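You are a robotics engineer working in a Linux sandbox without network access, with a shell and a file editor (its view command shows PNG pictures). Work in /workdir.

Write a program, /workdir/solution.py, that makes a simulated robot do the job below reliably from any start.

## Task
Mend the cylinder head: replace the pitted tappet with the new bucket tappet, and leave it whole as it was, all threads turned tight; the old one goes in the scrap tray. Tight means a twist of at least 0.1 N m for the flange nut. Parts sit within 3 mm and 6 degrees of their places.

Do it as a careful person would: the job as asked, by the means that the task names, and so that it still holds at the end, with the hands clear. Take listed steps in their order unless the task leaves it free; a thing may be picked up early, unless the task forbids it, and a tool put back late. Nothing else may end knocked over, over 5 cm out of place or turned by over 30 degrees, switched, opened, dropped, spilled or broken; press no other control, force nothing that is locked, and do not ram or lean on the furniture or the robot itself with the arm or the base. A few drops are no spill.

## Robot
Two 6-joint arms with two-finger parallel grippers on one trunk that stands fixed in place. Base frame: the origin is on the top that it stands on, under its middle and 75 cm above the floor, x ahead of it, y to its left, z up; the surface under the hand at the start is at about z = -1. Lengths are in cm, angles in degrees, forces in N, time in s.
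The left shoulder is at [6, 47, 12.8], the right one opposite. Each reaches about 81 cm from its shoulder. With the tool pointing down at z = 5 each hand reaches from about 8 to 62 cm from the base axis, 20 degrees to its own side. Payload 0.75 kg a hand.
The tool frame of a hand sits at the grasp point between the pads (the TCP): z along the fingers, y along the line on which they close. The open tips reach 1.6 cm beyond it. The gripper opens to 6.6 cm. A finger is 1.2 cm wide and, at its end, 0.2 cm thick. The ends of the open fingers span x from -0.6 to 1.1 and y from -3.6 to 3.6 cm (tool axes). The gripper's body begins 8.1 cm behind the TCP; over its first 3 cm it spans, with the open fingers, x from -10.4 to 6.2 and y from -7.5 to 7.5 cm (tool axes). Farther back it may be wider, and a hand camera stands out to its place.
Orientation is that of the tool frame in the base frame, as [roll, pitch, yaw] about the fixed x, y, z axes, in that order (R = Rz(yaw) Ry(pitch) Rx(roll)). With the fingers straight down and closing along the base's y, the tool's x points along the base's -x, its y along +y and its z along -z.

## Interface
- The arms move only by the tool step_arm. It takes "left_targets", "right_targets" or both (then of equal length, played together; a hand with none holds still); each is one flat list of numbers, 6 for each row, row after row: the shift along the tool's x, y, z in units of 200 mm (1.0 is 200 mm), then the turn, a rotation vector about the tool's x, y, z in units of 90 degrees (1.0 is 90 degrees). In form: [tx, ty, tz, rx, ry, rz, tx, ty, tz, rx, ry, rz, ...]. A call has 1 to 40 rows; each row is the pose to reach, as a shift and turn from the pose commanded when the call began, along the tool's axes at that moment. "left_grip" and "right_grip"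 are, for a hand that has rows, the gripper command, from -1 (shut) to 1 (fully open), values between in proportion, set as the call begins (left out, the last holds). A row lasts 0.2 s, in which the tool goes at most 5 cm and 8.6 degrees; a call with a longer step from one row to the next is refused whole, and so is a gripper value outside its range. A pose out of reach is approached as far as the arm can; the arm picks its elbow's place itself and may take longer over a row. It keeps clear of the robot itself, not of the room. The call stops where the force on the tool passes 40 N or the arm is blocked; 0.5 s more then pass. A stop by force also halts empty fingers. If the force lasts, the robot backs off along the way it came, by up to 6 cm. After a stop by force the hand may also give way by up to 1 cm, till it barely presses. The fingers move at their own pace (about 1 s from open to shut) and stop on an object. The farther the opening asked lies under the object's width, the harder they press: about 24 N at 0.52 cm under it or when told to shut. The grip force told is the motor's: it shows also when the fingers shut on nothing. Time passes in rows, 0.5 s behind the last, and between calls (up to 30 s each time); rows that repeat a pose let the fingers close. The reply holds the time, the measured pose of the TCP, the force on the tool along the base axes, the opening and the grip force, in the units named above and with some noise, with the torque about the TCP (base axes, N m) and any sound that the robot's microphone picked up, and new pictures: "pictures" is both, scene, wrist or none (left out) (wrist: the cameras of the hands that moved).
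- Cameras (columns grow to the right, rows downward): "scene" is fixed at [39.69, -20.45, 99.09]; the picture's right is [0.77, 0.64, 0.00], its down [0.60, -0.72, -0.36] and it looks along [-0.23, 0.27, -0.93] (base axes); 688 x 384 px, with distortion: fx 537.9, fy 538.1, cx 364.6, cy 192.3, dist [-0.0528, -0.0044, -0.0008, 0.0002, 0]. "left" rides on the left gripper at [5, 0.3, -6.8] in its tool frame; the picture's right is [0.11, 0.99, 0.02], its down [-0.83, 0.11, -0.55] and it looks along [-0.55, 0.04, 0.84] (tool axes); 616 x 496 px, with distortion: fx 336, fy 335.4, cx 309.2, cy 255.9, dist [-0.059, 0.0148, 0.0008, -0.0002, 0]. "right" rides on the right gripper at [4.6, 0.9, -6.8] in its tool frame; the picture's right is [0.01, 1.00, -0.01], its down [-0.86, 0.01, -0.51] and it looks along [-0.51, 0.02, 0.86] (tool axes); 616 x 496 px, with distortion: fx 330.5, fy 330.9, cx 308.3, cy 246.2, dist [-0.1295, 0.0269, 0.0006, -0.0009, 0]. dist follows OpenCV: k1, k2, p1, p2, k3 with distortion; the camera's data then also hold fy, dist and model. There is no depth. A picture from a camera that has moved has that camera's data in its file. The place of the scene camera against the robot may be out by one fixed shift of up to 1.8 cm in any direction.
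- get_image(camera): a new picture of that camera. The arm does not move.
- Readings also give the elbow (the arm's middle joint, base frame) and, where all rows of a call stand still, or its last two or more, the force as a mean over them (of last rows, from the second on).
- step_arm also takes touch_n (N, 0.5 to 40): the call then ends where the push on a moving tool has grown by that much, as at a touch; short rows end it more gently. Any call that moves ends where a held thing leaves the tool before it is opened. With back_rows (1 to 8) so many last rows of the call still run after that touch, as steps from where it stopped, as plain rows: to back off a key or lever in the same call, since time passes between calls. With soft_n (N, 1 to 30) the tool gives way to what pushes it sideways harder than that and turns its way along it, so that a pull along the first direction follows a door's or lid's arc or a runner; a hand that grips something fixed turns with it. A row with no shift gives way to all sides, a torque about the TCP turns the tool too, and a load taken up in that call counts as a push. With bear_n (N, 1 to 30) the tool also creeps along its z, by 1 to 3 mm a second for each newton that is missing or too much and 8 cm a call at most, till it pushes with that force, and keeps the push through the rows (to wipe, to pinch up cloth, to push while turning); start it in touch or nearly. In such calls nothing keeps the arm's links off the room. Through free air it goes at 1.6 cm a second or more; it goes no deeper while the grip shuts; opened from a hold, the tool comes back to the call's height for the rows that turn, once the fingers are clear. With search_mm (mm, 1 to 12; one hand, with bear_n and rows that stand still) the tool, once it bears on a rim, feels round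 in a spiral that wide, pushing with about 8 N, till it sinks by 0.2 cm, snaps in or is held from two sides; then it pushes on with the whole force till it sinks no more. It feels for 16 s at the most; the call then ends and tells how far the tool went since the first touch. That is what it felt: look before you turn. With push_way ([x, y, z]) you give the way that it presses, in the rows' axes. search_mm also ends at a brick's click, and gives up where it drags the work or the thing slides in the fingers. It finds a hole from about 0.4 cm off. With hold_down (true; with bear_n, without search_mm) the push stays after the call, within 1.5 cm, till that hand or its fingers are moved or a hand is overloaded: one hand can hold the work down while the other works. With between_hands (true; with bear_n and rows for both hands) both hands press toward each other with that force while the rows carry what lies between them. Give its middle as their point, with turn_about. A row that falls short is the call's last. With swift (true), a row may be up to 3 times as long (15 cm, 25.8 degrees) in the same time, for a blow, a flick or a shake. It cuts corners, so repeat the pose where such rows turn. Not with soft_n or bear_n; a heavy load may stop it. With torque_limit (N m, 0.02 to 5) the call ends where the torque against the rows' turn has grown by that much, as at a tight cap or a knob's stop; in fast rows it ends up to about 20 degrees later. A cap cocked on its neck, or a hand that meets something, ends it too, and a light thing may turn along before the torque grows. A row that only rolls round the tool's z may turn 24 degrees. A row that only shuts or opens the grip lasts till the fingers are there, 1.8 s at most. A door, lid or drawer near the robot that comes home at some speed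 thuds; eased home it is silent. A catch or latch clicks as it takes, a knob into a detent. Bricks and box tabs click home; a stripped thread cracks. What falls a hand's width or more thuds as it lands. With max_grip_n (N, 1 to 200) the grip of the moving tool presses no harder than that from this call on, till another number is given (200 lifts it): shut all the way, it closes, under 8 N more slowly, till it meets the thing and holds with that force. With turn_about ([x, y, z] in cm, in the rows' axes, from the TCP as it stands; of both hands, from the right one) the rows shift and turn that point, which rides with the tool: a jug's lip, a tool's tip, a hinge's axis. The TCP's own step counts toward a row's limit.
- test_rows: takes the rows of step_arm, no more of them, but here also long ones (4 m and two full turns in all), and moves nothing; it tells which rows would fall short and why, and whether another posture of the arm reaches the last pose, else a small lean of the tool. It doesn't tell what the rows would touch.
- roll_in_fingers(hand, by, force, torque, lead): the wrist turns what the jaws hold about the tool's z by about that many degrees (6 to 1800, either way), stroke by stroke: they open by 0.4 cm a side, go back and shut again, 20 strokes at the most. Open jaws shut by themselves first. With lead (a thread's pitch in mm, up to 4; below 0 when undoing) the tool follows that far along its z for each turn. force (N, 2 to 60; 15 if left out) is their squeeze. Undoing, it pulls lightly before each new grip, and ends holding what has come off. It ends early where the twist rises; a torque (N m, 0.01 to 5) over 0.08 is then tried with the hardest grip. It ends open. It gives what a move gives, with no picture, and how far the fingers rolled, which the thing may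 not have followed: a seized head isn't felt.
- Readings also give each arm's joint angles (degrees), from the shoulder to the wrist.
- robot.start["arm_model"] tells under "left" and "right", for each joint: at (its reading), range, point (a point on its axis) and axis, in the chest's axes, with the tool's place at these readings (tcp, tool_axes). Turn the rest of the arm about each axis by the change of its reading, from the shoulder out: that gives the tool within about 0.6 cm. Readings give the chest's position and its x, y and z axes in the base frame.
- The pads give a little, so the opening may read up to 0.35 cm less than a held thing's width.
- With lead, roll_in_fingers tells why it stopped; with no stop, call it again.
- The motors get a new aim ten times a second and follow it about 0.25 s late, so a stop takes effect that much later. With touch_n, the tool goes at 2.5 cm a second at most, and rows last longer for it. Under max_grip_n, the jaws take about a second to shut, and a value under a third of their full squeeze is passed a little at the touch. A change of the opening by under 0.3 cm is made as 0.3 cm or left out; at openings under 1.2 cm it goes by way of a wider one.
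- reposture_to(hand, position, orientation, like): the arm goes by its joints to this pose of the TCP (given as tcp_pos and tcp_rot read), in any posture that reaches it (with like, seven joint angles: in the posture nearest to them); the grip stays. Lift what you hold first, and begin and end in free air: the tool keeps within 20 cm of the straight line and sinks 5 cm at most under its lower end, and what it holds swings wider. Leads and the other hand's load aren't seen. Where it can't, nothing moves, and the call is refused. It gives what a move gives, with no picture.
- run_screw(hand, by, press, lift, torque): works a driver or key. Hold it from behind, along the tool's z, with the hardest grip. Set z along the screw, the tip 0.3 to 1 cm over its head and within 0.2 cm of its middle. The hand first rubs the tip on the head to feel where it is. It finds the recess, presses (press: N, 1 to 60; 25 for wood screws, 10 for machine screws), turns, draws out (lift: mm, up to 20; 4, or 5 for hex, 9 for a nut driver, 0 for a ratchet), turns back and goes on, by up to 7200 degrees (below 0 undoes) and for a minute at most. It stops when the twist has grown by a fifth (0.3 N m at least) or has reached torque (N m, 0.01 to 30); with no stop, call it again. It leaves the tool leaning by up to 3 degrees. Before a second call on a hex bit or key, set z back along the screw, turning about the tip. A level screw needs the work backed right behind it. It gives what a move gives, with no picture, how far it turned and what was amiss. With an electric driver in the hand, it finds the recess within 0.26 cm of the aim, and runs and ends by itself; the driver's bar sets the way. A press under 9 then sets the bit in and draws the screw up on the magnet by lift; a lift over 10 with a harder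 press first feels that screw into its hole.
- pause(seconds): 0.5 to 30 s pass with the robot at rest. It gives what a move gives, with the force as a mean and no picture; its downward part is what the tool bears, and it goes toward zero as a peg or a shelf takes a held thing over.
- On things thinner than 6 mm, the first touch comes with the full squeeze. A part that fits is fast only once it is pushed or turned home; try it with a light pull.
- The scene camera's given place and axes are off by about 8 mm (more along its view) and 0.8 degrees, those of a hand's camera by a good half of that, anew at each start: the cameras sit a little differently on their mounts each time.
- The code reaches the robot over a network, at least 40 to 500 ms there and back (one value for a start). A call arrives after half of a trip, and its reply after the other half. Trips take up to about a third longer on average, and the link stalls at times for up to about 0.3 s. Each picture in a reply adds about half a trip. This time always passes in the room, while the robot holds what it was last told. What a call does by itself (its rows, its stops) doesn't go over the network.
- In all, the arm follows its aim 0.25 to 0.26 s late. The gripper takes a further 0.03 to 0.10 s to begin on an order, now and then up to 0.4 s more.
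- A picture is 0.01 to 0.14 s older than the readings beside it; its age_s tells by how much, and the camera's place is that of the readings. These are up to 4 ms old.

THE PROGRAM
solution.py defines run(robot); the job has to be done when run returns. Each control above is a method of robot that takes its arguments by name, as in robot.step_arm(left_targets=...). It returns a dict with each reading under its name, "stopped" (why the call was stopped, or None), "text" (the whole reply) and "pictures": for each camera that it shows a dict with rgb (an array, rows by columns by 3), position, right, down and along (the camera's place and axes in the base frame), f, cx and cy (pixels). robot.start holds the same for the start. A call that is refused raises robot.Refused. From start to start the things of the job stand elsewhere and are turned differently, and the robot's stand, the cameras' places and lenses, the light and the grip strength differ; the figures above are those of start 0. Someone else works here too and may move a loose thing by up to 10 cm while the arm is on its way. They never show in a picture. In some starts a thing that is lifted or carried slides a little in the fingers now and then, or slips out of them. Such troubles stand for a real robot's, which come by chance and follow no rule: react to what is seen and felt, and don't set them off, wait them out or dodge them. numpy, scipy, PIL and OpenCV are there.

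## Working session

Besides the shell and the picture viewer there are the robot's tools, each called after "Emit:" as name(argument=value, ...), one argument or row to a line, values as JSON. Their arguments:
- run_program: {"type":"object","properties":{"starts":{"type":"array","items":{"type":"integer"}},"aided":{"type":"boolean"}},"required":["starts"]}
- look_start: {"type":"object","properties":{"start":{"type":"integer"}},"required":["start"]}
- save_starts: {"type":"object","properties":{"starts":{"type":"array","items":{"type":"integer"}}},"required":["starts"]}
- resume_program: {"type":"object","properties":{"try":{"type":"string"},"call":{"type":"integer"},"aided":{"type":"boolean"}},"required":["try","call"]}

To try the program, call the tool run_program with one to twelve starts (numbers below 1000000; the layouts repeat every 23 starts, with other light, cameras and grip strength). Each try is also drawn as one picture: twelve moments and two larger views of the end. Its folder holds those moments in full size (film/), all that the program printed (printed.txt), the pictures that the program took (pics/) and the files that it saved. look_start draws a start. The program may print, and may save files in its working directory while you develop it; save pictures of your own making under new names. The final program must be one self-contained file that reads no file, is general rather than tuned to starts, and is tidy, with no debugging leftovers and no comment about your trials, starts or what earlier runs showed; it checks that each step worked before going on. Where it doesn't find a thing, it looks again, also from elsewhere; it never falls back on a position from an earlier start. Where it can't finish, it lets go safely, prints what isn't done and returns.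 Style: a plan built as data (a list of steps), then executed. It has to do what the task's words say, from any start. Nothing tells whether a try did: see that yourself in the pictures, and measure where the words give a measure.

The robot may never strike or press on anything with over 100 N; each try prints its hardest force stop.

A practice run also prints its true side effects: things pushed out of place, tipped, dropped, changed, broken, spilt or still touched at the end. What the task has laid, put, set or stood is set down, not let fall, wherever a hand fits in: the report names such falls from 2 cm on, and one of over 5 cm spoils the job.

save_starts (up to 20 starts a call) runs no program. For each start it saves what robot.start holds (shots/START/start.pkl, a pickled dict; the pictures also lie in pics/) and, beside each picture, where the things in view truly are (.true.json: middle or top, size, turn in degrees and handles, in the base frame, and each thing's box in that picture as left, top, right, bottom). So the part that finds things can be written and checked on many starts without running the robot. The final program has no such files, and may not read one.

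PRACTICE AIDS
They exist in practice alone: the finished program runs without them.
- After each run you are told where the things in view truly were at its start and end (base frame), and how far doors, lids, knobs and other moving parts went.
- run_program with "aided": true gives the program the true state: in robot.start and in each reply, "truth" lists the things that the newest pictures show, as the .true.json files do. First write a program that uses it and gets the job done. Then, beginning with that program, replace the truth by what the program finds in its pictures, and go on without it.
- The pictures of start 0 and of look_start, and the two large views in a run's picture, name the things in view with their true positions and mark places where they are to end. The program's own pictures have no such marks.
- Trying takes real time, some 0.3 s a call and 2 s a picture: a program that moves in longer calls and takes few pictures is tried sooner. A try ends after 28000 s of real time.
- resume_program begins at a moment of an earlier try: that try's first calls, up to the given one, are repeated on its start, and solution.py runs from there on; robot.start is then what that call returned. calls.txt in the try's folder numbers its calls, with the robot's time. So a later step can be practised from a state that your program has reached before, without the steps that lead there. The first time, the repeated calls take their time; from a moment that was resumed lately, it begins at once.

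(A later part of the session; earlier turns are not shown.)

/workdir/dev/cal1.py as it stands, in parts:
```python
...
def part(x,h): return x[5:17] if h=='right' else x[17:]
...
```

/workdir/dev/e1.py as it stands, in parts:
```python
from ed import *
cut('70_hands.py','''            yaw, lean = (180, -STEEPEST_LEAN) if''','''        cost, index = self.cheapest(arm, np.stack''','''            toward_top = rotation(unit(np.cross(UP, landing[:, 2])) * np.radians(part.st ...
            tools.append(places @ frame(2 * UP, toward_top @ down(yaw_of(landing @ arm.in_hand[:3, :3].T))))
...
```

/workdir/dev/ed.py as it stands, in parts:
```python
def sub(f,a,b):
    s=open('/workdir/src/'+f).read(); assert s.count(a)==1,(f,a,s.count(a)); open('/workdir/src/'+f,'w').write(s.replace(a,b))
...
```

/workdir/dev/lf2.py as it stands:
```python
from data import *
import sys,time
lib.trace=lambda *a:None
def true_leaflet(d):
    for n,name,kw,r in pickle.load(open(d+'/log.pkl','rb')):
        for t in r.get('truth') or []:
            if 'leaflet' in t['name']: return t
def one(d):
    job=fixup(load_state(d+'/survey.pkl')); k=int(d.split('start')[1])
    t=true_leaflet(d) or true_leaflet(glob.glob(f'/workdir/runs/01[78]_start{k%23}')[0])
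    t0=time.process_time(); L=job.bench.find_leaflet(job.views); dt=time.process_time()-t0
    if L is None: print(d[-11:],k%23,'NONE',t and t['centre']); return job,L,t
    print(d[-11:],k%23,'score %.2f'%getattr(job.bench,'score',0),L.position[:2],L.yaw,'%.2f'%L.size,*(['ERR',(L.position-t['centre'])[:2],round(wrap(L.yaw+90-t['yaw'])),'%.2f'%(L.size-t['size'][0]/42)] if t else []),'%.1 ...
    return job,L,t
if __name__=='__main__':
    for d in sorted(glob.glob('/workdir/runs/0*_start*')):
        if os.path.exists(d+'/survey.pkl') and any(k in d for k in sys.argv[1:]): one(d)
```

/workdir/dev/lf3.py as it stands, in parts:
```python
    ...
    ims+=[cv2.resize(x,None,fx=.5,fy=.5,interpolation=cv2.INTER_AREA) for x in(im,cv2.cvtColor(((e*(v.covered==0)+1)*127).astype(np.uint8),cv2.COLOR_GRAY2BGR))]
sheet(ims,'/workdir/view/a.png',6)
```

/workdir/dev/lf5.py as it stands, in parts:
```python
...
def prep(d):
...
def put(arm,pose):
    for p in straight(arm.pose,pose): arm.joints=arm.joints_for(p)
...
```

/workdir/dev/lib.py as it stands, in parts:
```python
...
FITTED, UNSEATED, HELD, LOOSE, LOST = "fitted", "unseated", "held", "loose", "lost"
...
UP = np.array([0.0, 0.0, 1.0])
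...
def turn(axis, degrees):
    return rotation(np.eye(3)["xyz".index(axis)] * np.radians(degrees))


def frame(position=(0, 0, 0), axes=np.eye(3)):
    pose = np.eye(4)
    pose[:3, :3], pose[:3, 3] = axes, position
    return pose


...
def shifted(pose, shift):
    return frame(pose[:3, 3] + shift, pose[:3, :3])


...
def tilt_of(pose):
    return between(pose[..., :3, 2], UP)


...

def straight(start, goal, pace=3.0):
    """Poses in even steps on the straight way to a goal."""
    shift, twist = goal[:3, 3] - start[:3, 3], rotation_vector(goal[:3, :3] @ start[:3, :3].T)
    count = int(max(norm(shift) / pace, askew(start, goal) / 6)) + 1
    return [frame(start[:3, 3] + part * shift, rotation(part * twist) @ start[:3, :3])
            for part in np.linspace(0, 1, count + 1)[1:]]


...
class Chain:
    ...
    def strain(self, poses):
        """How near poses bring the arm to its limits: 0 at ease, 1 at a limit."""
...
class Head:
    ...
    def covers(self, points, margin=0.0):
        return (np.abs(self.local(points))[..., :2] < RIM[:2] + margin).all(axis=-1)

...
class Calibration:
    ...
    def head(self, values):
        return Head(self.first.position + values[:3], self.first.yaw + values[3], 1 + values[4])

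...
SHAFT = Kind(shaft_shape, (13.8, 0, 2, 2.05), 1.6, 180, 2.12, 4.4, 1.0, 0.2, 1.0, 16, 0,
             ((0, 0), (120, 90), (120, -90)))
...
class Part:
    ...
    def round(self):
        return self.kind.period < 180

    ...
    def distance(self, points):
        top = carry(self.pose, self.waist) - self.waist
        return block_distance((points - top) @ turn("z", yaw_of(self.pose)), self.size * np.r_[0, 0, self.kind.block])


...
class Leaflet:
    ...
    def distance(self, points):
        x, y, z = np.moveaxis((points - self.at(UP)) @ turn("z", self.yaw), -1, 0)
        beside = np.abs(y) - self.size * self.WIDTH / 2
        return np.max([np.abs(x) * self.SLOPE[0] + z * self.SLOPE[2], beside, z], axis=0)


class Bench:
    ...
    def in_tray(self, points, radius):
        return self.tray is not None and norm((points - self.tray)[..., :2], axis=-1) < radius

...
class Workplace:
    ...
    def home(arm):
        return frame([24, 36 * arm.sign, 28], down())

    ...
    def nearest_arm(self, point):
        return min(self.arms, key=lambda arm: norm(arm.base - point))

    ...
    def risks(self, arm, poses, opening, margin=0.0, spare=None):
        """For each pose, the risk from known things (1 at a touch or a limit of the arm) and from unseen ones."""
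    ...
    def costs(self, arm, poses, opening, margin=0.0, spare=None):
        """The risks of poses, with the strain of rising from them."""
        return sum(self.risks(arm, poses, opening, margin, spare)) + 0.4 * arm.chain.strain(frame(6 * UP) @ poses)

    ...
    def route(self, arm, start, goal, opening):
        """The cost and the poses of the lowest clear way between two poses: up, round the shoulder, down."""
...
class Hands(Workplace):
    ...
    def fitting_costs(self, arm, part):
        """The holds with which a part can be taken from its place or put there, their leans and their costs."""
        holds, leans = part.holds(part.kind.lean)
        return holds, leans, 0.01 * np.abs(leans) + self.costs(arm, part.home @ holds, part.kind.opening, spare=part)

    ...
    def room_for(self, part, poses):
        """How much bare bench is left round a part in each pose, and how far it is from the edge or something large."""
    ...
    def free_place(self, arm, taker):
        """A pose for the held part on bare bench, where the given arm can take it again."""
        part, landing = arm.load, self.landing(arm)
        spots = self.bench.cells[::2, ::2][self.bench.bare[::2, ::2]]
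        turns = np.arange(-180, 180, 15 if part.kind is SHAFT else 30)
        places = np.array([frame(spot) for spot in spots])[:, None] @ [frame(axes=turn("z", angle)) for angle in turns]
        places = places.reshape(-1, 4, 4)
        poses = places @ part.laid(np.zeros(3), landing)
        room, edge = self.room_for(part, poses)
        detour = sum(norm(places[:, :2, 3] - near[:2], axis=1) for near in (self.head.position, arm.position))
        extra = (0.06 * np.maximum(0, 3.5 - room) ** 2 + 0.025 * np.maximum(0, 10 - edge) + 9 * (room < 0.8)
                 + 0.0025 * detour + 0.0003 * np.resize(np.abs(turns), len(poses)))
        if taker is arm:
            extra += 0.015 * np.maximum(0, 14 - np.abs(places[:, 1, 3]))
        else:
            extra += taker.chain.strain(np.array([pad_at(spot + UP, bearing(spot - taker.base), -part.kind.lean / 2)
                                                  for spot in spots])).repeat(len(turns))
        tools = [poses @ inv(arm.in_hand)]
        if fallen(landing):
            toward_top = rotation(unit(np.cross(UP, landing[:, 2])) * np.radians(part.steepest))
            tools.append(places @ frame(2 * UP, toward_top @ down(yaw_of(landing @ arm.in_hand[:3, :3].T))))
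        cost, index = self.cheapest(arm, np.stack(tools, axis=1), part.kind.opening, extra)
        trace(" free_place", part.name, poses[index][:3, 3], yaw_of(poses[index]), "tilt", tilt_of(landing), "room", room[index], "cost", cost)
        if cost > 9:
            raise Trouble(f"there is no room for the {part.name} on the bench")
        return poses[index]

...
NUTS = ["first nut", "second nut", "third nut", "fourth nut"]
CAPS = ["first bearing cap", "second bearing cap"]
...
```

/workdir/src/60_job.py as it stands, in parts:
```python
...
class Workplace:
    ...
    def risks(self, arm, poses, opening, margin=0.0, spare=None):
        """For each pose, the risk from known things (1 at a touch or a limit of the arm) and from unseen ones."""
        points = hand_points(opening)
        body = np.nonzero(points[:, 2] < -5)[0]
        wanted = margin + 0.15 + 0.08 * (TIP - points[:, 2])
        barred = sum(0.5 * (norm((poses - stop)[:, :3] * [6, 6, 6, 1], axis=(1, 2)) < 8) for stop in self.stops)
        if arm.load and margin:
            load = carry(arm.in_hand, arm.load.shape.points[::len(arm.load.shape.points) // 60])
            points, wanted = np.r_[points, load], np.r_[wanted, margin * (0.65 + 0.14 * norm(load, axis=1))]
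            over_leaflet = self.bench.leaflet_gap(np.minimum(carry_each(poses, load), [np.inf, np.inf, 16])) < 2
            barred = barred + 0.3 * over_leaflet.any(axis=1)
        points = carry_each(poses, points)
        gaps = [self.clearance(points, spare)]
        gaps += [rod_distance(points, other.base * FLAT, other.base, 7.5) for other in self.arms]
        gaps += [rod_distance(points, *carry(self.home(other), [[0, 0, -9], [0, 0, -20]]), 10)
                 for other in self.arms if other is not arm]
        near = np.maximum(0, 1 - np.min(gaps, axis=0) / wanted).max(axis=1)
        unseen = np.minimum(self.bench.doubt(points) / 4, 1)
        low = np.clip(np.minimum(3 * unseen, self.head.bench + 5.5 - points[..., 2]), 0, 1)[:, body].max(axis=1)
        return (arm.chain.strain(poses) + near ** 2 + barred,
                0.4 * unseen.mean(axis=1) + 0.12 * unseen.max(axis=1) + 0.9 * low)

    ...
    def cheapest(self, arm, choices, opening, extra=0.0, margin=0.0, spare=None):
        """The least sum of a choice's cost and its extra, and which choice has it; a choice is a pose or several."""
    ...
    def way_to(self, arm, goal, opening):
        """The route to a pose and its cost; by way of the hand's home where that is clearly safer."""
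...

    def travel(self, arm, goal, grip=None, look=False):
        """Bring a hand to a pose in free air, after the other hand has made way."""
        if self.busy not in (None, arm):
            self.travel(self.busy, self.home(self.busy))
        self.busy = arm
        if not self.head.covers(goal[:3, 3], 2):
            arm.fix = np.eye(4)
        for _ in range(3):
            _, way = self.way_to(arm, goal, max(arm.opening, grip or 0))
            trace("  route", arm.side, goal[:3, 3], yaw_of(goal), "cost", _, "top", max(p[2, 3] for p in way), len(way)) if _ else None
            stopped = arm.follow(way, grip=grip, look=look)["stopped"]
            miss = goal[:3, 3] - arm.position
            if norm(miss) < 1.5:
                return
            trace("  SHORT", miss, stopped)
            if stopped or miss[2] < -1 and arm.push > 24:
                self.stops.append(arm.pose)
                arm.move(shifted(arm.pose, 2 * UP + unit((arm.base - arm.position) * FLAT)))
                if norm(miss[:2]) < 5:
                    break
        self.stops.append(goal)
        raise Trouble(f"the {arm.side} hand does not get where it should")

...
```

```bash
cd /workdir && cat src/45_shapes*; cat dev/lf5.py dev/by.py dev/build.sh
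```

```text
# ---------------------------------------------------------------------------------------------------- loose parts

class Shape:
    """The form of a part, made of convex prisms; its origin is in the middle of its top face."""

    def __init__(self, size):
        self.size = size
        self.points, self.tangents, self.faces = np.zeros((0, 3)), np.zeros((0, 3)), np.zeros((0, 2, 3))
        self.solids = []

    def edge(self, points, tangents, faces=np.zeros((2, 3))):
        """Add an edge; one between two given faces of a round side shows only where it is the outline."""
        self.points, self.tangents = np.r_[self.points, self.size * points], np.r_[self.tangents, tangents]
        self.faces = np.r_[self.faces, np.broadcast_to(faces, (len(points), 2, 3))]
        return self

    def keep(self, chosen):
        self.points, self.tangents, self.faces = self.points[chosen], self.tangents[chosen], self.faces[chosen]

    def ring(self, points):
        return self.edge(points, unit(np.roll(points, -1, axis=0) - np.roll(points, 1, axis=0)))

    def prism(self, corners, reach, spacing):
        reach = np.array(reach, float)
        sides = unit(np.cross(np.roll(corners, -1, axis=0) - corners, reach))
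        sides *= np.sign(sides[0] @ (corners[0] - corners.mean(axis=0)))
        normals = np.r_[sides, [-unit(reach), unit(reach)]]
        self.solids.append((normals, self.size * (normals * np.r_[corners, corners[:1], corners[:1] + reach]).sum(1)))
        rounded = len(corners) > 8
        for end in (corners, corners + reach):
            self.ring(end) if rounded else self.edge(*polyline(np.r_[end, end[:1]], spacing))
        for k, corner in enumerate(corners if norm(reach) > 0.5 else []):
            self.edge(*polyline([corner, corner + reach], spacing), sides[[k - 1, k]] * rounded)
        return self

    def seen(self, pose, view):
        """The edge points and tangents, in the part's axes, that neither the part nor the head hides from a view."""
        sight = carry(inv(pose), view.pose[:3, 3]) - self.points
        index = np.nonzero(np.einsum("nkj,nj->nk", self.faces, sight).prod(axis=1) <= 0)[0]
        for normals, offsets in self.solids:
            rate = sight[index] @ normals.T + 1e-9
            part = (offsets - 0.02 - self.points[index] @ normals.T) / rate
            index = index[np.where(rate > 0, part, 1).min(axis=1) <= np.where(rate < 0, part, 0).max(axis=1)]
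        if view.head:
            index = index[~view.head.hides(carry(pose, self.points[index]), view.pose[:3, 3])]
        return self.points[index], self.tangents[index]


def edge_scores(view, maps, shape, pose, shifts, most=2000):
    """How well the edges of a shape, moved by each of the shifts, agree with a view at so many points at the most."""
    points, tangents = (each[::len(each) // most + 1] for each in shape.seen(pose, view))
    points = carry(pose, points)
    normals = view.outline(points, tangents @ pose[:3, :3].T)[1]
    direction = np.round(bearing(normals.T) / 15).astype(int) % 12
    pixels = view.project(points + shifts[:, None])
    shown = view.shows(pixels)
    column, row = np.moveaxis(np.round(pixels).astype(int) * shown[..., None], -1, 0)
    return (maps[direction, row, column] * shown).sum(axis=1) / np.maximum(shown.sum(axis=1), 10 + 0.5 * len(points))


def explained(view, maps, shape, pose):
    """How much of a view's edges a shape accounts for; edges that fall together count once."""
    points, tangents = shape.seen(pose, view)
    ends = np.stack([view.project(carry(pose, points + reach * tangents)) for reach in (-0.15, 0.15)], axis=1)
    directions = np.full(view.grey.shape, 255, np.uint8)
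    for a, b in sorted(np.round(8 * ends[view.shows(ends).all(axis=1)]).astype(int), key=lambda e: norm(e[1] - e[0])):
        cv2.line(directions, a, b, round(bearing(b - a) / 15 + 6) % 12, 3, shift=3)
    rows, columns = np.nonzero(directions < 255)
    return maps[directions[rows, columns], rows, columns].sum()


def search(views, shape, poses, spots, promise, tolerance=0.0):
    """Likely poses of a part, best first: it lies in one of the poses, moved to a promising one of a grid of spots."""
    step = norm(spots[1, 0] - spots[0, 0])
    flat = spots.reshape(-1, 3)
    tiles = np.unique(np.floor((flat - flat[0]) / 5) @ [1000, 1, 0.1], return_inverse=True)[1]
    total, best, kinds = np.zeros(spots.shape[:2]), np.zeros(len(flat)), np.zeros(len(flat), int)
    for view in views:
        distance = view.pose[2, 3] - flat[:, 2].min()
        maps = view.edge_maps(int(np.clip(0.7 * step * view.focal[0] / distance, 2, 4)))
        pixels = view.project(flat + poses[0][:3, 3])
        likely = promise(flat, view)
        shown = view.shows(pixels) & (likely > 0.15)
        busy = shown & (view.sample(pixels, cv2.blur(maps.max(axis=0) ** 2, (81, 81))) > 0.04)
        scores = np.zeros((len(poses), len(flat)))
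        for tile in np.unique(tiles[busy]):
            index = np.nonzero(busy & (tiles == tile))[0]
            middle = flat[index].mean(axis=0)
            scores[:, index] = [edge_scores(view, maps, shape, shifted(pose, middle), flat[index] - middle, 90)
                                for pose in poses]
        scores += 0.3 * (likely - 0.6)
        kinds, best = np.where(scores.max(axis=0) > best, scores.argmax(axis=0), kinds), np.maximum(best, scores.max(0))
        near = ndimage.maximum_filter(scores.max(axis=0).reshape(total.shape), 2 * round(tolerance / step) + 1)
        total += shown.reshape(total.shape) * np.maximum(near - 0.55, -0.15)
    peaks = (total == ndimage.maximum_filter(total, round(1.5 / step))) & (total > 0)
    labels, count = ndimage.label(peaks)
    places = ndimage.maximum_position(best, labels.ravel(), range(1, count + 1)) if count else []
    found = [(total.flat[place[0]], shifted(poses[kinds[place]], flat[place])) for place in places]
    return sorted(found, key=lambda item: -item[0])


def fit_shape(view, shape, pose, spread, axes=np.eye(3)):
    """Draw a pose onto a view's edges and tell how well it agrees; spread is how far it may shift and turn."""
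    def moved(values):
        return pivot @ nudge(values) @ inv(pivot) @ pose

    pivot, values = frame(pose[:3, 3], axes), np.zeros(6)
    for reach in (4, 2, 1.5):
        points, tangents = shape.seen(moved(values), view)
        pixels, normals = view.outline(carry(moved(values), points), tangents @ moved(values)[:3, :3].T)
        edge, strength = view.edges(pixels, normals, reach)
        weight = view.shows(pixels) * strength / (strength + 8) / (0.2 + 0.15 * reach)
        values = adjust(lambda v: ((view.project(carry(moved(v), points)) - edge) * normals).sum(axis=1) * weight,
                        spread, values, rounds=2)
    return moved(values), edge_scores(view, view.edge_maps(1), shape, moved(values), np.zeros((1, 3)))[0]


def best_match(view, shape, poses, shifts, penalty=0.0):
    """The one of all poses, each moved by each shift, that agrees best with a view."""
    maps = view.edge_maps(3)
    scores = np.array([edge_scores(view, maps, shape, pose, shifts) for pose in poses]) - penalty
    pose, shift = np.unravel_index(scores.argmax(), scores.shape)
    return shifted(poses[pose], shifts[shift])


def nut_shape(size):
    shape = Shape(size).prism(0.74 * circle(6), [0, 0, -1.08], 0.25)
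    shape.prism(0.835 * circle(28) - 1.08 * UP, [0, 0, -0.14], 0.25)
    return shape.ring(0.415 * circle(12)).ring(0.415 * circle(12) - 1.22 * UP)


def cap_shape(size):
    corners = np.array([[1, 1, 0], [-1, 1, 0], [-1, -1, 0], [1, -1, 0]]) * [0.816, 2.96, 0]
    shape, sole = Shape(size).prism(corners, [0, 0, -1.73], 0.3), -1.73 * UP
    shape.keep(norm((shape.points / size - sole)[:, 1:], axis=1) > 1.055)
    arch = np.array([turn("x", angle) @ UP for angle in range(-75, 76, 15)])
    for side in (-1, 1):
        shape.edge(arch * [0, 1.055, 0.96] + sole + [0.816 * side, 0, 0], np.cross([1, 0, 0], arch))
        shape.edge(*polyline(sole + [[-0.816, 1.055 * side, 0], [0.816, 1.055 * side, 0]], 0.3))
        bore = 0.43 * circle(14) + [0, STUD_SPAN * side, 0]
        shape.ring(bore).ring(bore + sole)
    return shape


def tappet_shape(size):
    shape = Shape(size).prism(1.44 * circle(32) - 0.08 * UP, [0, 0, -2.37], 0.5)
    return shape.ring(1.37 * circle(32)).ring(1.37 * circle(32) - 2.53 * UP)


def chamfer_width(view, pose, size):
    """How wide the upper chamfer of a tappet is: two blurred steps are fitted to the colours across its near side."""
    def misfit(values):
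        middle, half = np.polyval(values[:3], along[:, None]), pixels_per_cm[:, None] * (0.09 + values[3]) / 2
        edges = [special.erf((steps - middle + side * half) / (1.5 + values[4])) for side in (-1, 1)]
        terms = np.stack(np.broadcast_arrays(1, steps, *edges), axis=-1)
        return (colours - terms @ np.linalg.pinv(terms) @ colours).ravel() / 3

    along, steps = np.linspace(-1, 1, 55), np.arange(-7.0, 8.0)
    spokes = np.array([turn("z", 54 * part) @ unit((view.pose - pose)[:3, 3] * FLAT) for part in along])
    points = pose[:3, 3] + size * (1.41 * spokes - 0.05 * UP)
    pixels, normals = view.outline(points, np.cross(UP, spokes))
    pixels_per_cm = ((view.project(points + 0.01 * size * (spokes - UP)) - pixels) * normals).sum(axis=1) / 0.01
    colours = view.sample(pixels[:, None] + steps[:, None] * normals[:, None], view.colour)
    wider, blur = adjust(misfit, [2, 2, 2, 0.03, 0.5], rounds=8)[3:]
    return 0.09 + wider - 0.007 * blur


def flange_shape(size):
    return Shape(size).prism(1.86 * circle(24)[:, ::-1] + FLANGE, [-1.25, 0, 0], 0.3)


def shaft_shape(size):
    """The camshaft with its origin on the axis between the bearings and its flange toward -x."""
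    ring, fine, along = circle(24)[:, ::-1], circle(360)[:, ::-1], np.array([1.0, 0, 0])
    shape = flange_shape(size)
    for radius, start, end in ((1.06, FLANGE[0], 12.6), (1.38, -5.56, -5.28), (1.38, 5.28, 5.56)):
        shape.prism(radius * ring + start * along, (end - start) * along, 0.3)
    for seat, angle in zip(SEATS, (-120, 0, 120) * 2):
        support = np.maximum(1.44, 0.6 + 1.6 * fine @ turn("x", angle) @ UP)
        lobe = ring / (ring @ fine.T / support).max(axis=1, keepdims=True)
        shape.prism(lobe + (seat - 0.663) * along, 1.326 * along, 0.4)
    return shape


@dataclass(frozen=True)
class Kind:
    """How parts of one kind are built and handled."""
    form: object
    block: tuple    # half length, half width, rounding and top of an upright block round it
    height: float   # of its origin above the bench
    period: int     # the turn after which it is gripped alike
    width: float    # between the fingers
    opening: float  # of the fingers as they come down beside it
    depth: float    # of the fingertips under its origin
    aside: float    # of its origin along the tool's x
    entry: float    # how far above its place it first meets the head
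    lean: int       # the most that the tool may lean when it fits the part
    waist: float    # how far under its origin it is gripped when it has fallen over
    rests: tuple    # its tilt and its turn about its own axis on each face that it can lie on


NUT = Kind(nut_shape, (0, 0, 0.85, 0), 1.22, 60, 1.28, 2.5, 0.75, 0.0, 0.9, 0, 0.9, ((0, 0), (96, 30), (180, 0)))
CAP = Kind(cap_shape, (0.82, 2.96, 0, 0), 1.73, 180, 5.92, OPEN, 1.2, 0.3, 2.63, 16, 0.87, ((0, 0), (90, 0), (180, 0)))
TAPPET = Kind(tappet_shape, (0, 0, 1.45, 0), 2.53, 15, 2.88, 4.1, 0.78, 0.3, 1.47, 24, 1.27, ((0, 0), (90, 0)))
SHAFT = Kind(shaft_shape, (13.8, 0, 2, 2.05), 1.6, 180, 2.12, 4.4, 1.0, 0.2, 1.0, 16, 0,
             ((0, 0), (120, 90), (120, -90)))
LEANS = (0, -5, 5, -10, 10, -16, 16, -24, 24, -33, 33)


class Part:
    """A loose part: where it belongs and where it was last known to be."""

    def __init__(self, name, kind, size, home):
        self.name, self.kind, self.size, self.shape = name, kind, size, kind.form(size)
        self.waist = -kind.waist * size * UP
        self.home = self.pose = home
        self.state = FITTED
        self.misses, self.last_held = [], None
        self.dropped = self.ever_dropped = False

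    @property
    def position(self):
        return self.pose[:3, 3]

    @property
    def height(self):
        return self.kind.height * self.size

    @property
    def round(self):
        return self.kind.period < 180

    @property
    def steepest(self):
        """How far a hand leans to set it upright; the camshaft has to be rolled over the nose of a lobe."""
        return 42 if self.kind is SHAFT else max(LEANS)

    def note_miss(self):
        """It could not be taken from where it was thought to be; a spot that fails twice is not tried again."""
        self.misses.append(carry(self.pose, self.waist))
        self.state = LOST

    def laid(self, spot, axes):
        """Its pose when it has these axes and touches a level, with its waist over a spot of that level."""
        lowest = [((self.shape.points - self.waist) @ up).min() for up in (UP, axes[2])]
        return frame(spot + (self.height + self.waist[2] + lowest[0] - lowest[1]) * UP, axes) @ frame(-self.waist)

    def lying(self, tilt, twist):
        """The poses in which it can lie on a face, over the origin."""
        span = 360 if tilt % 180 or self.kind is SHAFT else self.kind.period
        step = {CAP: 7.5, SHAFT: 3}.get(self.kind, 15)
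        return [self.laid(np.zeros(3), turn("z", yaw_of(self.pose) + yaw) @ turn("y", tilt) @ turn("z", twist))
                for yaw in np.arange(-span / 2, span / 2, step)]

    def lodgings(self):
        """The poses and the shifts with which it can rest awry on its place: on a bore's mouth, or on its lobes."""
        if self.kind is SHAFT:
            turns = [turn("x", spin) for spin in range(0, 360, 20)]
            shifts = grid(np.arange(-3, 3.1, 0.2), [0], np.arange(0, 1.3, 0.2))
        else:
            turns = [turn("z", yaw) @ turn("y", tilt) for tilt in range(20, 91, 14) for yaw in range(0, 360, 20)]
            shifts = grid(np.arange(-0.4, 0.5, 0.2), np.arange(-0.4, 0.5, 0.2), [1.0, 1.15])
        return (self.home @ frame(self.waist) @ [frame(axes=axes) for axes in turns] @ frame(-self.waist),
                shifts.reshape(-1, 3) @ self.home[:3, :3].T)

    def swivelled(self, pose):
        """A pose, and others that are turned a little from it about the upright through the waist."""
        step = 3 if not self.round else 0 if self.kind is TAPPET and not on_its_side(pose) else 12
        waist = carry(pose, self.waist)
        return [frame(waist, turn("z", yaw)) @ frame(-waist) @ pose for yaw in np.unique(step * np.arange(-2, 3))]

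    def holds(self, most):
        """Poses of the tool, in the part's axes, that grip it leaning by so much at the most, and their leans."""
        hinge = "x" if self.kind is SHAFT else "y"
        holds = [(down(yaw) @ turn(hinge, lean), TIP - self.kind.depth + 0.004 * abs(lean), lean)
                 for lean in LEANS if abs(lean) <= most for yaw in range(0, 360, self.kind.period)]
        return (np.array([frame(-axes @ [self.kind.aside, 0, along], axes) for axes, along, _ in holds]),
                np.array([lean for _, _, lean in holds]))

    def waist_holds(self):
        """Poses of the tool, in the part's axes, that grip it as it lies fallen over."""
        if self.kind is SHAFT:
            turns = [down(yaw_of(self.pose) + yaw) @ turn("x", lean)
                     for yaw in (0, 180) for lean in (0, -self.steepest, self.steepest)]
            return inv(self.pose) @ [frame(self.position, axes) @ frame([0, 0.8 * axes[2, 1], 0.1] - PAD)
                                     for axes in turns]
        if on_its_side(self.pose):
            yaws = bearing(self.pose[:3, 2]) + np.arange(0, 360, 30 if self.round else 180)
        else:
            yaws = yaw_of(self.pose) + np.arange(0, 360, self.kind.period) + 30 * self.round
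        return inv(self.pose) @ [pad_at(carry(self.pose, self.waist), yaw, lean) for lean in LEANS for yaw in yaws]

    def cross_holds(self):
        """Poses of the tool, in a cap's axes, that grip it across, for where there is no room at its ends."""
        return inv(self.pose) @ [pad_at(carry(self.pose, self.waist + [0, along, 0]), yaw_of(self.pose) + yaw, lean)
                                 for along in (0, -2.2, 2.2) for yaw in (-90, 90) for lean in range(-50, 51, 10)]

    def span(self, hold):
        """How wide it is between the fingers of a hold."""
        if self.kind is CAP or self.round and fallen(self.pose):
            return np.ptp(self.shape.points @ hold[:3, 1])
        return self.kind.width * self.size

    def opening(self, hold):
        return min(max(self.kind.opening, self.span(hold) + 0.8), self.span(hold) + 2.4, OPEN)

    def footprint(self):
        """The centres, in the part's axes, and the radius of discs that cover it."""
        length, width, rounding, _ = self.size * np.array(self.kind.block)
        end = [length, 0, 0] if length > width else [0, width, 0]
        return np.linspace(-1, 1, int(max(end)) + 1)[:, None] * end + self.waist, rounding + min(length, width)

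    def distance(self, points):
        top = carry(self.pose, self.waist) - self.waist
        return block_distance((points - top) @ turn("z", yaw_of(self.pose)), self.size * np.r_[0, 0, self.kind.block])


from lf2 import *
def prep(d):
    job=fixup(load_state(d+'/survey.pkl')); c='/tmp/leaf_'+d.split('/')[-1]
    if os.path.exists(c): job.bench.leaflet=Leaflet(*pickle.load(open(c,'rb')))
    else: L=job.bench.leaflet=job.bench.find_leaflet(job.views); pickle.dump((L.position,L.yaw,L.size),open(c,'wb'))
    t=true_leaflet(d) or true_leaflet(glob.glob(f"/workdir/runs/01[78]_start{int(d.split('start')[1])%23}")[0])
    job.true=Leaflet(np.array([*t['centre'][:2],job.head.bench]),t['yaw']-90,t['size'][0]/42) if t else job.bench.leaflet
    job.stops=[]; job.bench.__dict__.setdefault('occupied',job.bench.votes<-99)
    for n,p in list(job.parts.items()): job.parts[n]=Part(n,p.kind,p.size,p.home)
    return job
def put(arm,pose):
    for p in straight(arm.pose,pose): arm.joints=arm.joints_for(p)
def gap(job,arm,way):
    P=hand_points(3)
    if arm.load: P=np.r_[P,carry(arm.in_hand,arm.load.shape.points)]
    return job.true.distance(carry_each(np.array(way),P)).min()
if __name__=='__main__':
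  for name in sys.argv[1:]:
    job=prep('/workdir/runs/'+name); out=[]; t0=time.process_time()
    for n in NUTS+CAPS+['camshaft']:
        part=job.parts[n]; pref=job.nearest_arm(part.position); ch={a:job.fitting_costs(a,part) for a in job.arms}
        arm=min(job.arms,key=lambda a:ch[a][2].min()+.3*(a is not pref)); hold=ch[arm][0][ch[arm][2].argmin()]
        put(arm,shifted(part.pose@hold,(part.kind.entry+1.2)*UP)); arm.load,arm.in_hand,part.state=part,inv(hold),HELD
        pose=job.free_place(arm,arm); cost,way=job.way_to(arm,shifted(pose@hold,6*UP),3)
        s=f'{arm.side[0]}({pose[0,3]:.0f},{pose[1,3]:.0f}) c{cost:.2f} z{max(p[2,3] for p in way):.0f} g{gap(job,arm,way+[pose@hold]):.0f}'
        if part.kind is not NUT or cost>.25: out.append(s+(f' turn {wrap(yaw_of(pose)-yaw_of(part.home)):.0f}' if part.kind is SHAFT else ''))
        part.pose,part.state,arm.load=pose,LOOSE,None
    print(name,int(name.split('start')[1])%23,' | '.join(out),'%.0fs'%(time.process_time()-t0),flush=True)
# bystander movements in aided runs
import glob,pickle,sys,os,numpy as np
for d in sorted(glob.glob('/workdir/runs/0*_start*')):
    if not os.path.exists(d+'/log.pkl') or not any(k+'_' in d for k in sys.argv[1:]): continue
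    last={};out=[]
    for n,name,kw,r in pickle.load(open(d+'/log.pkl','rb')):
        for t in r.get('truth') or []:
            if 'centre' in t and any(w in t['name'] for w in('leaflet','rest','tray')):
                k=t['name']; c=np.array(t['centre'])
                if k in last and np.linalg.norm(c-last[k][1])>.35: out.append(f"{k[-7:]} {last[k][0]}-{n} {np.round(c-last[k][1],1)}")
                last[k]=n,c
    if out: print(d.split('/')[-1],'; '.join(out))
#!/bin/sh
cd /workdir; cat src/*.py dev/harness.py > dev/lib.py; cat dev/lib.py "$@" > solution.py; python3 -m py_compile solution.py
```

```bash
cd /workdir/dev && cat ed.py && python3 - <<'E'
from ed import *
sub('70_hands','''        cost, index = self.cheapest(arm, np.stack(tools, axis=1), part.kind.opening, extra)
''','''        cost, index = self.easiest_goal(arm, np.stack(tools, axis=1), part.kind.opening, extra)
''')
sub('60_job','''    def travel(self, arm, goal''','''    def easiest_goal(self, arm, choices, opening, extra):
        """Of a few cheap choices that lie well apart, the cheapest once the way to it is counted too."""
        best = np.inf, 0
        for _ in range(6):
            cost, index = self.cheapest(arm, choices, opening, extra)
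            if cost + 0.25 > best[0]:
                break
            best = min(best, (cost + self.way_to(arm, shifted(choices[index, 0], 6 * UP), opening)[0], index))
            extra = extra + 9 * (apart(choices[:, 0], choices[index, 0]) < 10)
        return best

    def travel(self, arm, goal''')
sub('60_job','''0.5 * (norm((poses - stop)[:, :3] * [6, 6, 6, 1], axis=(1, 2)) < 8)''','''0.5 * (apart(poses, stop) < 8)''')
sub('10_geometry','''def straight(start''','''def apart(poses, pose):
    """About how far the points of a hand in each of some poses lie from where another pose has them."""
    return norm((poses - pose)[:, :3] * [6, 6, 6, 1], axis=(1, 2))


def straight(start''')
E
sh build.sh; ls -d /workdir/runs/036_* /workdir/runs/034_* | xargs -n1 basename | tr '\n' ' '
```

```text
def sub(f,a,b):
    s=open('/workdir/src/'+f).read(); assert s.count(a)==1,(f,a,s.count(a)); open('/workdir/src/'+f,'w').write(s.replace(a,b))
def cut(f,a,b,new):
    s=open('/workdir/src/'+f).read(); i=s.index(a); j=s.index(b,i) if b else len(s); open('/workdir/src/'+f,'w').write(s[:i]+new+s[j:])
034_start69 034_start70 034_start71 034_start72 034_start73 034_start74 034_start75 034_start76 034_start77 034_start78 034_start79 034_start80 036_start69 036_start76 036_start77 036_start80 036_start81 036_start82 036_start83 036_start84 036_start85 036_start86 036_start87 036_start90 Traceback (most recent call last):
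  File "<stdin>", line 2, in <module>
  File "/workdir/dev/ed.py", line 2, in sub
    s=open('/workdir/src/'+f).read(); assert s.count(a)==1,(f,a,s.count(a)); open('/workdir/src/'+f,'w').write(s.replace(a,b))
      ~~~~^^^^^^^^^^^^^^^^^^^
FileNotFoundError: [Errno 2] No such file or directory: '/workdir/src/70_hands'
```

```bash
cd /workdir/dev && python3 - <<'E'
from ed import *
sub('70_hands.py','''        cost, index = self.cheapest(arm, np.stack(tools, axis=1), part.kind.opening, extra)
''','''        cost, index = self.easiest_goal(arm, np.stack(tools, axis=1), part.kind.opening, extra)
''')
sub('60_job.py','''    def travel(self, arm, goal''','''    def easiest_goal(self, arm, choices, opening, extra):
        """Of a few cheap choices that lie well apart, the cheapest once the way to it is counted too."""
        best = np.inf, 0
        for _ in range(6):
            cost, index = self.cheapest(arm, choices, opening, extra)
            if cost + 0.25 > best[0]:
                break
            best = min(best, (cost + self.way_to(arm, shifted(choices[index, 0], 6 * UP), opening)[0], index))
            extra = extra + 9 * (apart(choices[:, 0], choices[index, 0]) < 10)
        return best

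    def travel(self, arm, goal''')
sub('60_job.py','''0.5 * (norm((poses - stop)[:, :3] * [6, 6, 6, 1], axis=(1, 2)) < 8)''','''0.5 * (apart(poses, stop) < 8)''')
sub('10_geometry.py','''def straight(start''','''def apart(poses, pose):
    """About how far the points of a hand in each of some poses lie from where another pose has them."""
    return norm((poses - pose)[:, :3] * [6, 6, 6, 1], axis=(1, 2))


def straight(start''')
E
sh build.sh; (timeout 560 python3 lf5.py 034_start72 034_start73 034_start79 036_start83 036_start85 034_start70 > /tmp/a.txt 2>&1 &  timeout 560 python3 lf5.py 034_start74 026_start45 036_start69 036_start76 036_start90 034_start71 > /tmp/b.txt 2>&1; wait); cat /tmp/a.txt /tmp/b.txt
```

```text
034_start72 3 r(30,-43) c0.15 z24 g5 | r(40,-41) c0.14 z24 g4 | r(36,-55) c0.62 z34 g4 turn -45 40s
034_start73 4 r(30,-51) c0.12 z21 g5 | r(40,-49) c0.12 z21 g3 | r(44,-55) c0.57 z31 g4 turn -75 52s
034_start79 10 r(30,-49) c0.11 z19 g3 | r(30,-55) c0.10 z21 g4 | r(46,-47) c0.23 z29 g2 turn 60 19s
036_start83 14 r(34,-45) c0.21 z23 g4 | r(40,-41) c0.17 z25 g3 | r(40,-51) c0.73 z34 g3 turn -60 47s
036_start85 16 r(30,-59) c0.15 z20 g6 | r(38,-63) c0.15 z20 g4 | r(22,-57) c0.17 z31 g2 turn -15 19s
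034_start70 1 r(34,-41) c0.11 z19 g5 | r(30,-47) c0.09 z19 g6 | r(42,-45) c0.08 z28 g5 turn -30 13s
034_start74 5 l(10,21) c0.07 z19 g14 | r(34,-35) c0.08 z21 g2 | r(40,-41) c0.05 z28 g5 turn -60 10s
026_start45 22 r(34,-37) c0.12 z24 g2 | r(32,-43) c0.09 z18 g5 | r(34,-55) c0.15 z19 g4 turn -30 14s
036_start69 0 r(12,-27) c0.07 z18 g15 | r(-2,-29) c0.08 z20 g3 | r(30,-13) c0.18 z18 g21 turn 0 9s
036_start76 7 r(10,-25) c0.07 z19 g8 | l(20,25) c0.07 z19 g21 | r(24,-33) c0.07 z19 g19 turn 15 5s
036_start90 21 l(10,25) c0.07 z18 g15 | r(30,-23) c0.07 z18 g3 | r(36,-29) c0.15 z20 g6 turn -45 8s
034_start71 2 l(30,15) c0.07 z19 g5 | r(32,-37) c0.07 z19 g6 | r(40,-43) c0.17 z23 g3 turn -90 8s
```

```bash
cd /workdir/dev && cat > lf6.py <<'E'
from lf5 import *
import cv2
ims=[]
for name in sys.argv[1:]:
    job=prep('/workdir/runs/'+name); b=job.bench
    im=np.zeros((*b.votes.shape,3),np.uint8); im[b.bare]=(90,160,200)
    im[b.head.covers(b.cells)]=(150,150,150)
    im[b.leaflet.distance(b.cells+0.1*UP)<0]=(255,255,255)
    if b.tray is not None: im[b.in_tray(b.cells,5)]=(0,0,255)
    for a in job.arms: im[norm((b.cells-a.base)[...,:2],axis=-1)<5]=(255,0,0)
    im[norm(b.cells[...,:2],axis=-1)<5]=(0,255,0)
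    im=cv2.resize(im[::-1,::-1],None,fx=4,fy=4,interpolation=cv2.INTER_NEAREST); cv2.putText(im,name,(5,20),0,.6,(0,255,255)); ims.append(im)
    print(name,job.head.position,job.head.yaw,b.leaflet.position,b.leaflet.yaw)
while len(ims)%2: ims.append(0*ims[0])
cv2.imwrite('/workdir/view/a.png',np.vstack([np.hstack(ims[i:i+2]) for i in range(0,len(ims),2)]))
E
python3 lf6.py 034_start72 034_start73 036_start83 034_start79
```

```text
034_start72 [14.49 -6.96  8.56] -98.04594474504164 [38.   -3.5  -0.85] 173
034_start73 [17.6  -6.1   9.27] -85.87173971137582 [ 45.5  -15.     0.12] 169
036_start83 [14.13 -5.81  9.55] -89.93560870502081 [34.5  -5.5   0.28] 179
034_start79 [15.18 -6.3   8.71] -86.37190361620863 [ 45.   -13.5   -0.38] 175
```

View /workdir/view/a.png

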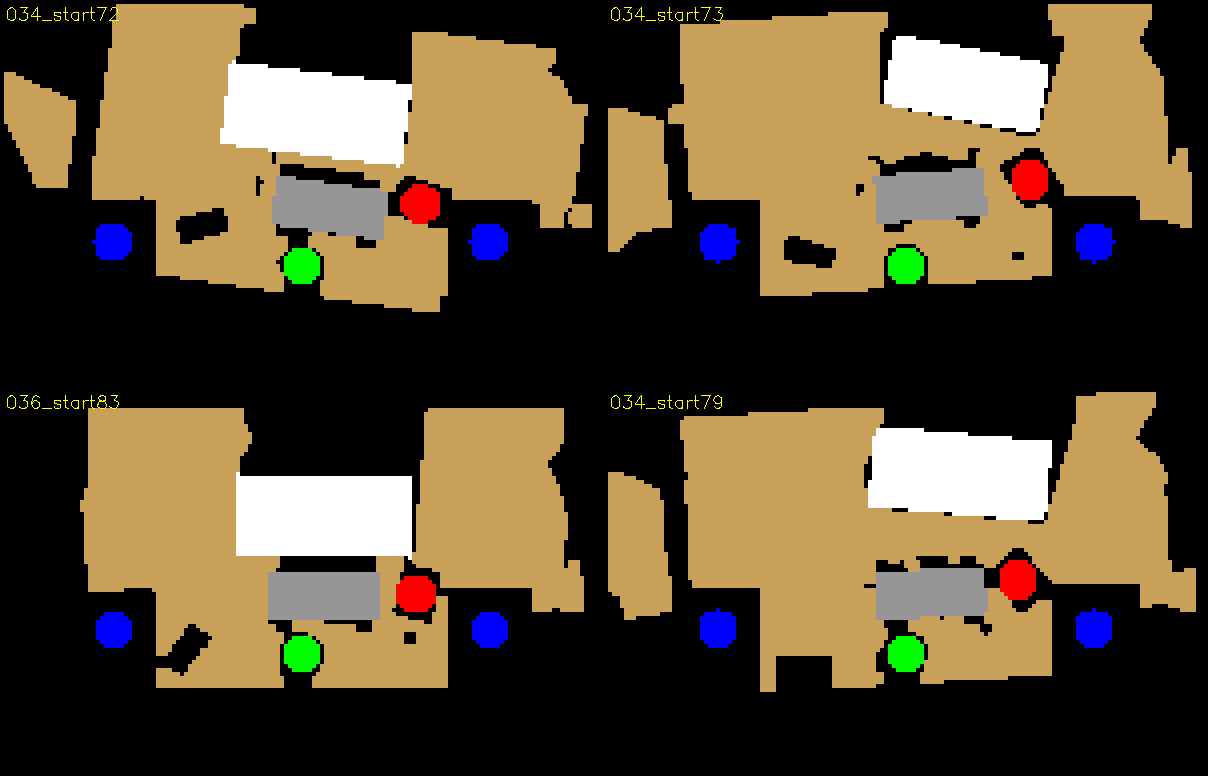

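```bash
cd /workdir/dev && cat > lf7.py <<'E'
from lf5 import *
import lib
for name in sys.argv[1:]:
    job=prep('/workdir/runs/'+name)
    for n in NUTS+CAPS+['camshaft']:
        part=job.parts[n]; pref=job.nearest_arm(part.position); ch={a:job.fitting_costs(a,part) for a in job.arms}
        arm=min(job.arms,key=lambda a:ch[a][2].min()+.3*(a is not pref)); hold=ch[arm][0][ch[arm][2].argmin()]
        put(arm,shifted(part.pose@hold,(part.kind.entry+1.2)*UP)); arm.load,arm.in_hand,part.state=part,inv(hold),HELD
        if part.kind is SHAFT:
            print('fit costs',[ch[a][2].min().round(2) for a in job.arms],'lean',tilt_of(hold))
            for x,y,t in ((24,-55,0),(26,-55,0),(26,-55,-15),(30,-58,0),(46,-50,0),(46,-50,30),(46,-50,60),(46,-50,-30),(40,-55,90)):
                pose=frame([x,y,job.head.bench+part.height],turn('z',t)@part.home[:3,:3]); goal=shifted(pose@hold,6*UP)
                c,way=job.route(arm,arm.pose,goal,3); W=np.array(way); k,u=job.risks(arm,W,3,1.6)
                print(x,y,t,'room',np.round(job.room_for(part,pose[None]),1).ravel(),'place',job.costs(arm,(pose@hold)[None],4).round(2),'route %.2f'%c,'z %.0f'%W[:,2,3].max(),'strain %.2f known %.2f unseen %.2f'%(arm.chain.strain(W).max(),k[5:-5].max(),.15*u.sum()))
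        pose=job.free_place(arm,arm); print(n,arm.side,pose[:2,3])
        part.pose,part.state,arm.load=pose,LOOSE,None
E
python3 lf7.py 036_start83 > /tmp/a.txt & python3 lf7.py 034_start73 > /tmp/b.txt; wait; cat /tmp/a.txt /tmp/b.txt
```

```text
first nut right [  0. -19.]
second nut right [ 26. -39.]
third nut right [ 32. -39.]
fourth nut right [ 26. -45.]
first bearing cap right [ 34. -45.]
second bearing cap right [ 40. -41.]
fit costs [0.0, 0.43] lean 180.0
24 -55 0 room [-2.  8.] place [0.] route 0.16 z 25 strain 0.02 known 0.02 unseen 0.00
26 -55 0 room [-2.5 10. ] place [0.] route 0.16 z 27 strain 0.00 known 0.00 unseen 0.00
26 -55 -15 room [-1.6  9.2] place [0.] route 0.46 z 21 strain 0.32 known 0.32 unseen 0.00
30 -58 0 room [-2. 10.] place [0.] route 0.33 z 21 strain 0.04 known 0.04 unseen 0.17
46 -50 0 room [-2.   1.1] place [0.] route 0.86 z 33 strain 0.47 known 0.69 unseen 0.00
46 -50 30 room [-2.8  3.1] place [0.] route 0.80 z 33 strain 0.47 known 0.58 unseen 0.00
46 -50 60 room [-2.  10.1] place [0.07] route 0.22 z 25 strain 0.05 known 0.05 unseen 0.00
46 -50 -30 room [1.1 3.1] place [0.] route 0.87 z 33 strain 0.47 known 0.70 unseen 0.00
40 -55 90 room [ 5. 10.] place [0.87] route 0.88 z 33 strain 0.62 known 0.69 unseen 0.00
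camshaft right [ 40. -51.]
first nut right [  8. -27.]
second nut right [  4. -21.]
third nut right [ 28. -41.]
fourth nut right [ 32. -45.]
first bearing cap right [ 30. -51.]
second bearing cap right [ 40. -49.]
fit costs [0.0, 0.65] lean 180.0
24 -55 0 room [-0.6  6. ] place [0.] route 0.11 z 21 strain 0.00 known 0.00 unseen 0.00
26 -55 0 room [-1.4  8. ] place [0.] route 0.11 z 21 strain 0.00 known 0.00 unseen 0.01
26 -55 -15 room [-2.1  8.5] place [0.] route 0.11 z 23 strain 0.00 known 0.00 unseen 0.00
30 -58 0 room [-2.4  7. ] place [0.] route 0.29 z 21 strain 0.00 known 0.00 unseen 0.19
46 -50 0 room [-1.7  0.3] place [0.] route 0.78 z 31 strain 0.19 known 1.63 unseen 0.19
46 -50 30 room [-2.   0.6] place [0.] route 0.47 z 31 strain 0.19 known 0.31 unseen 0.00
46 -50 60 room [-1.8  6. ] place [0.19] route 0.28 z 21 strain 0.14 known 0.14 unseen 0.00
46 -50 -30 room [-2.   1.6] place [0.] route 0.68 z 31 strain 0.19 known 0.41 unseen 0.11
40 -55 90 room [1.9 7.8] place [0.45] route 0.57 z 31 strain 0.32 known 0.41 unseen 0.00
camshaft right [ 44. -55.]
```

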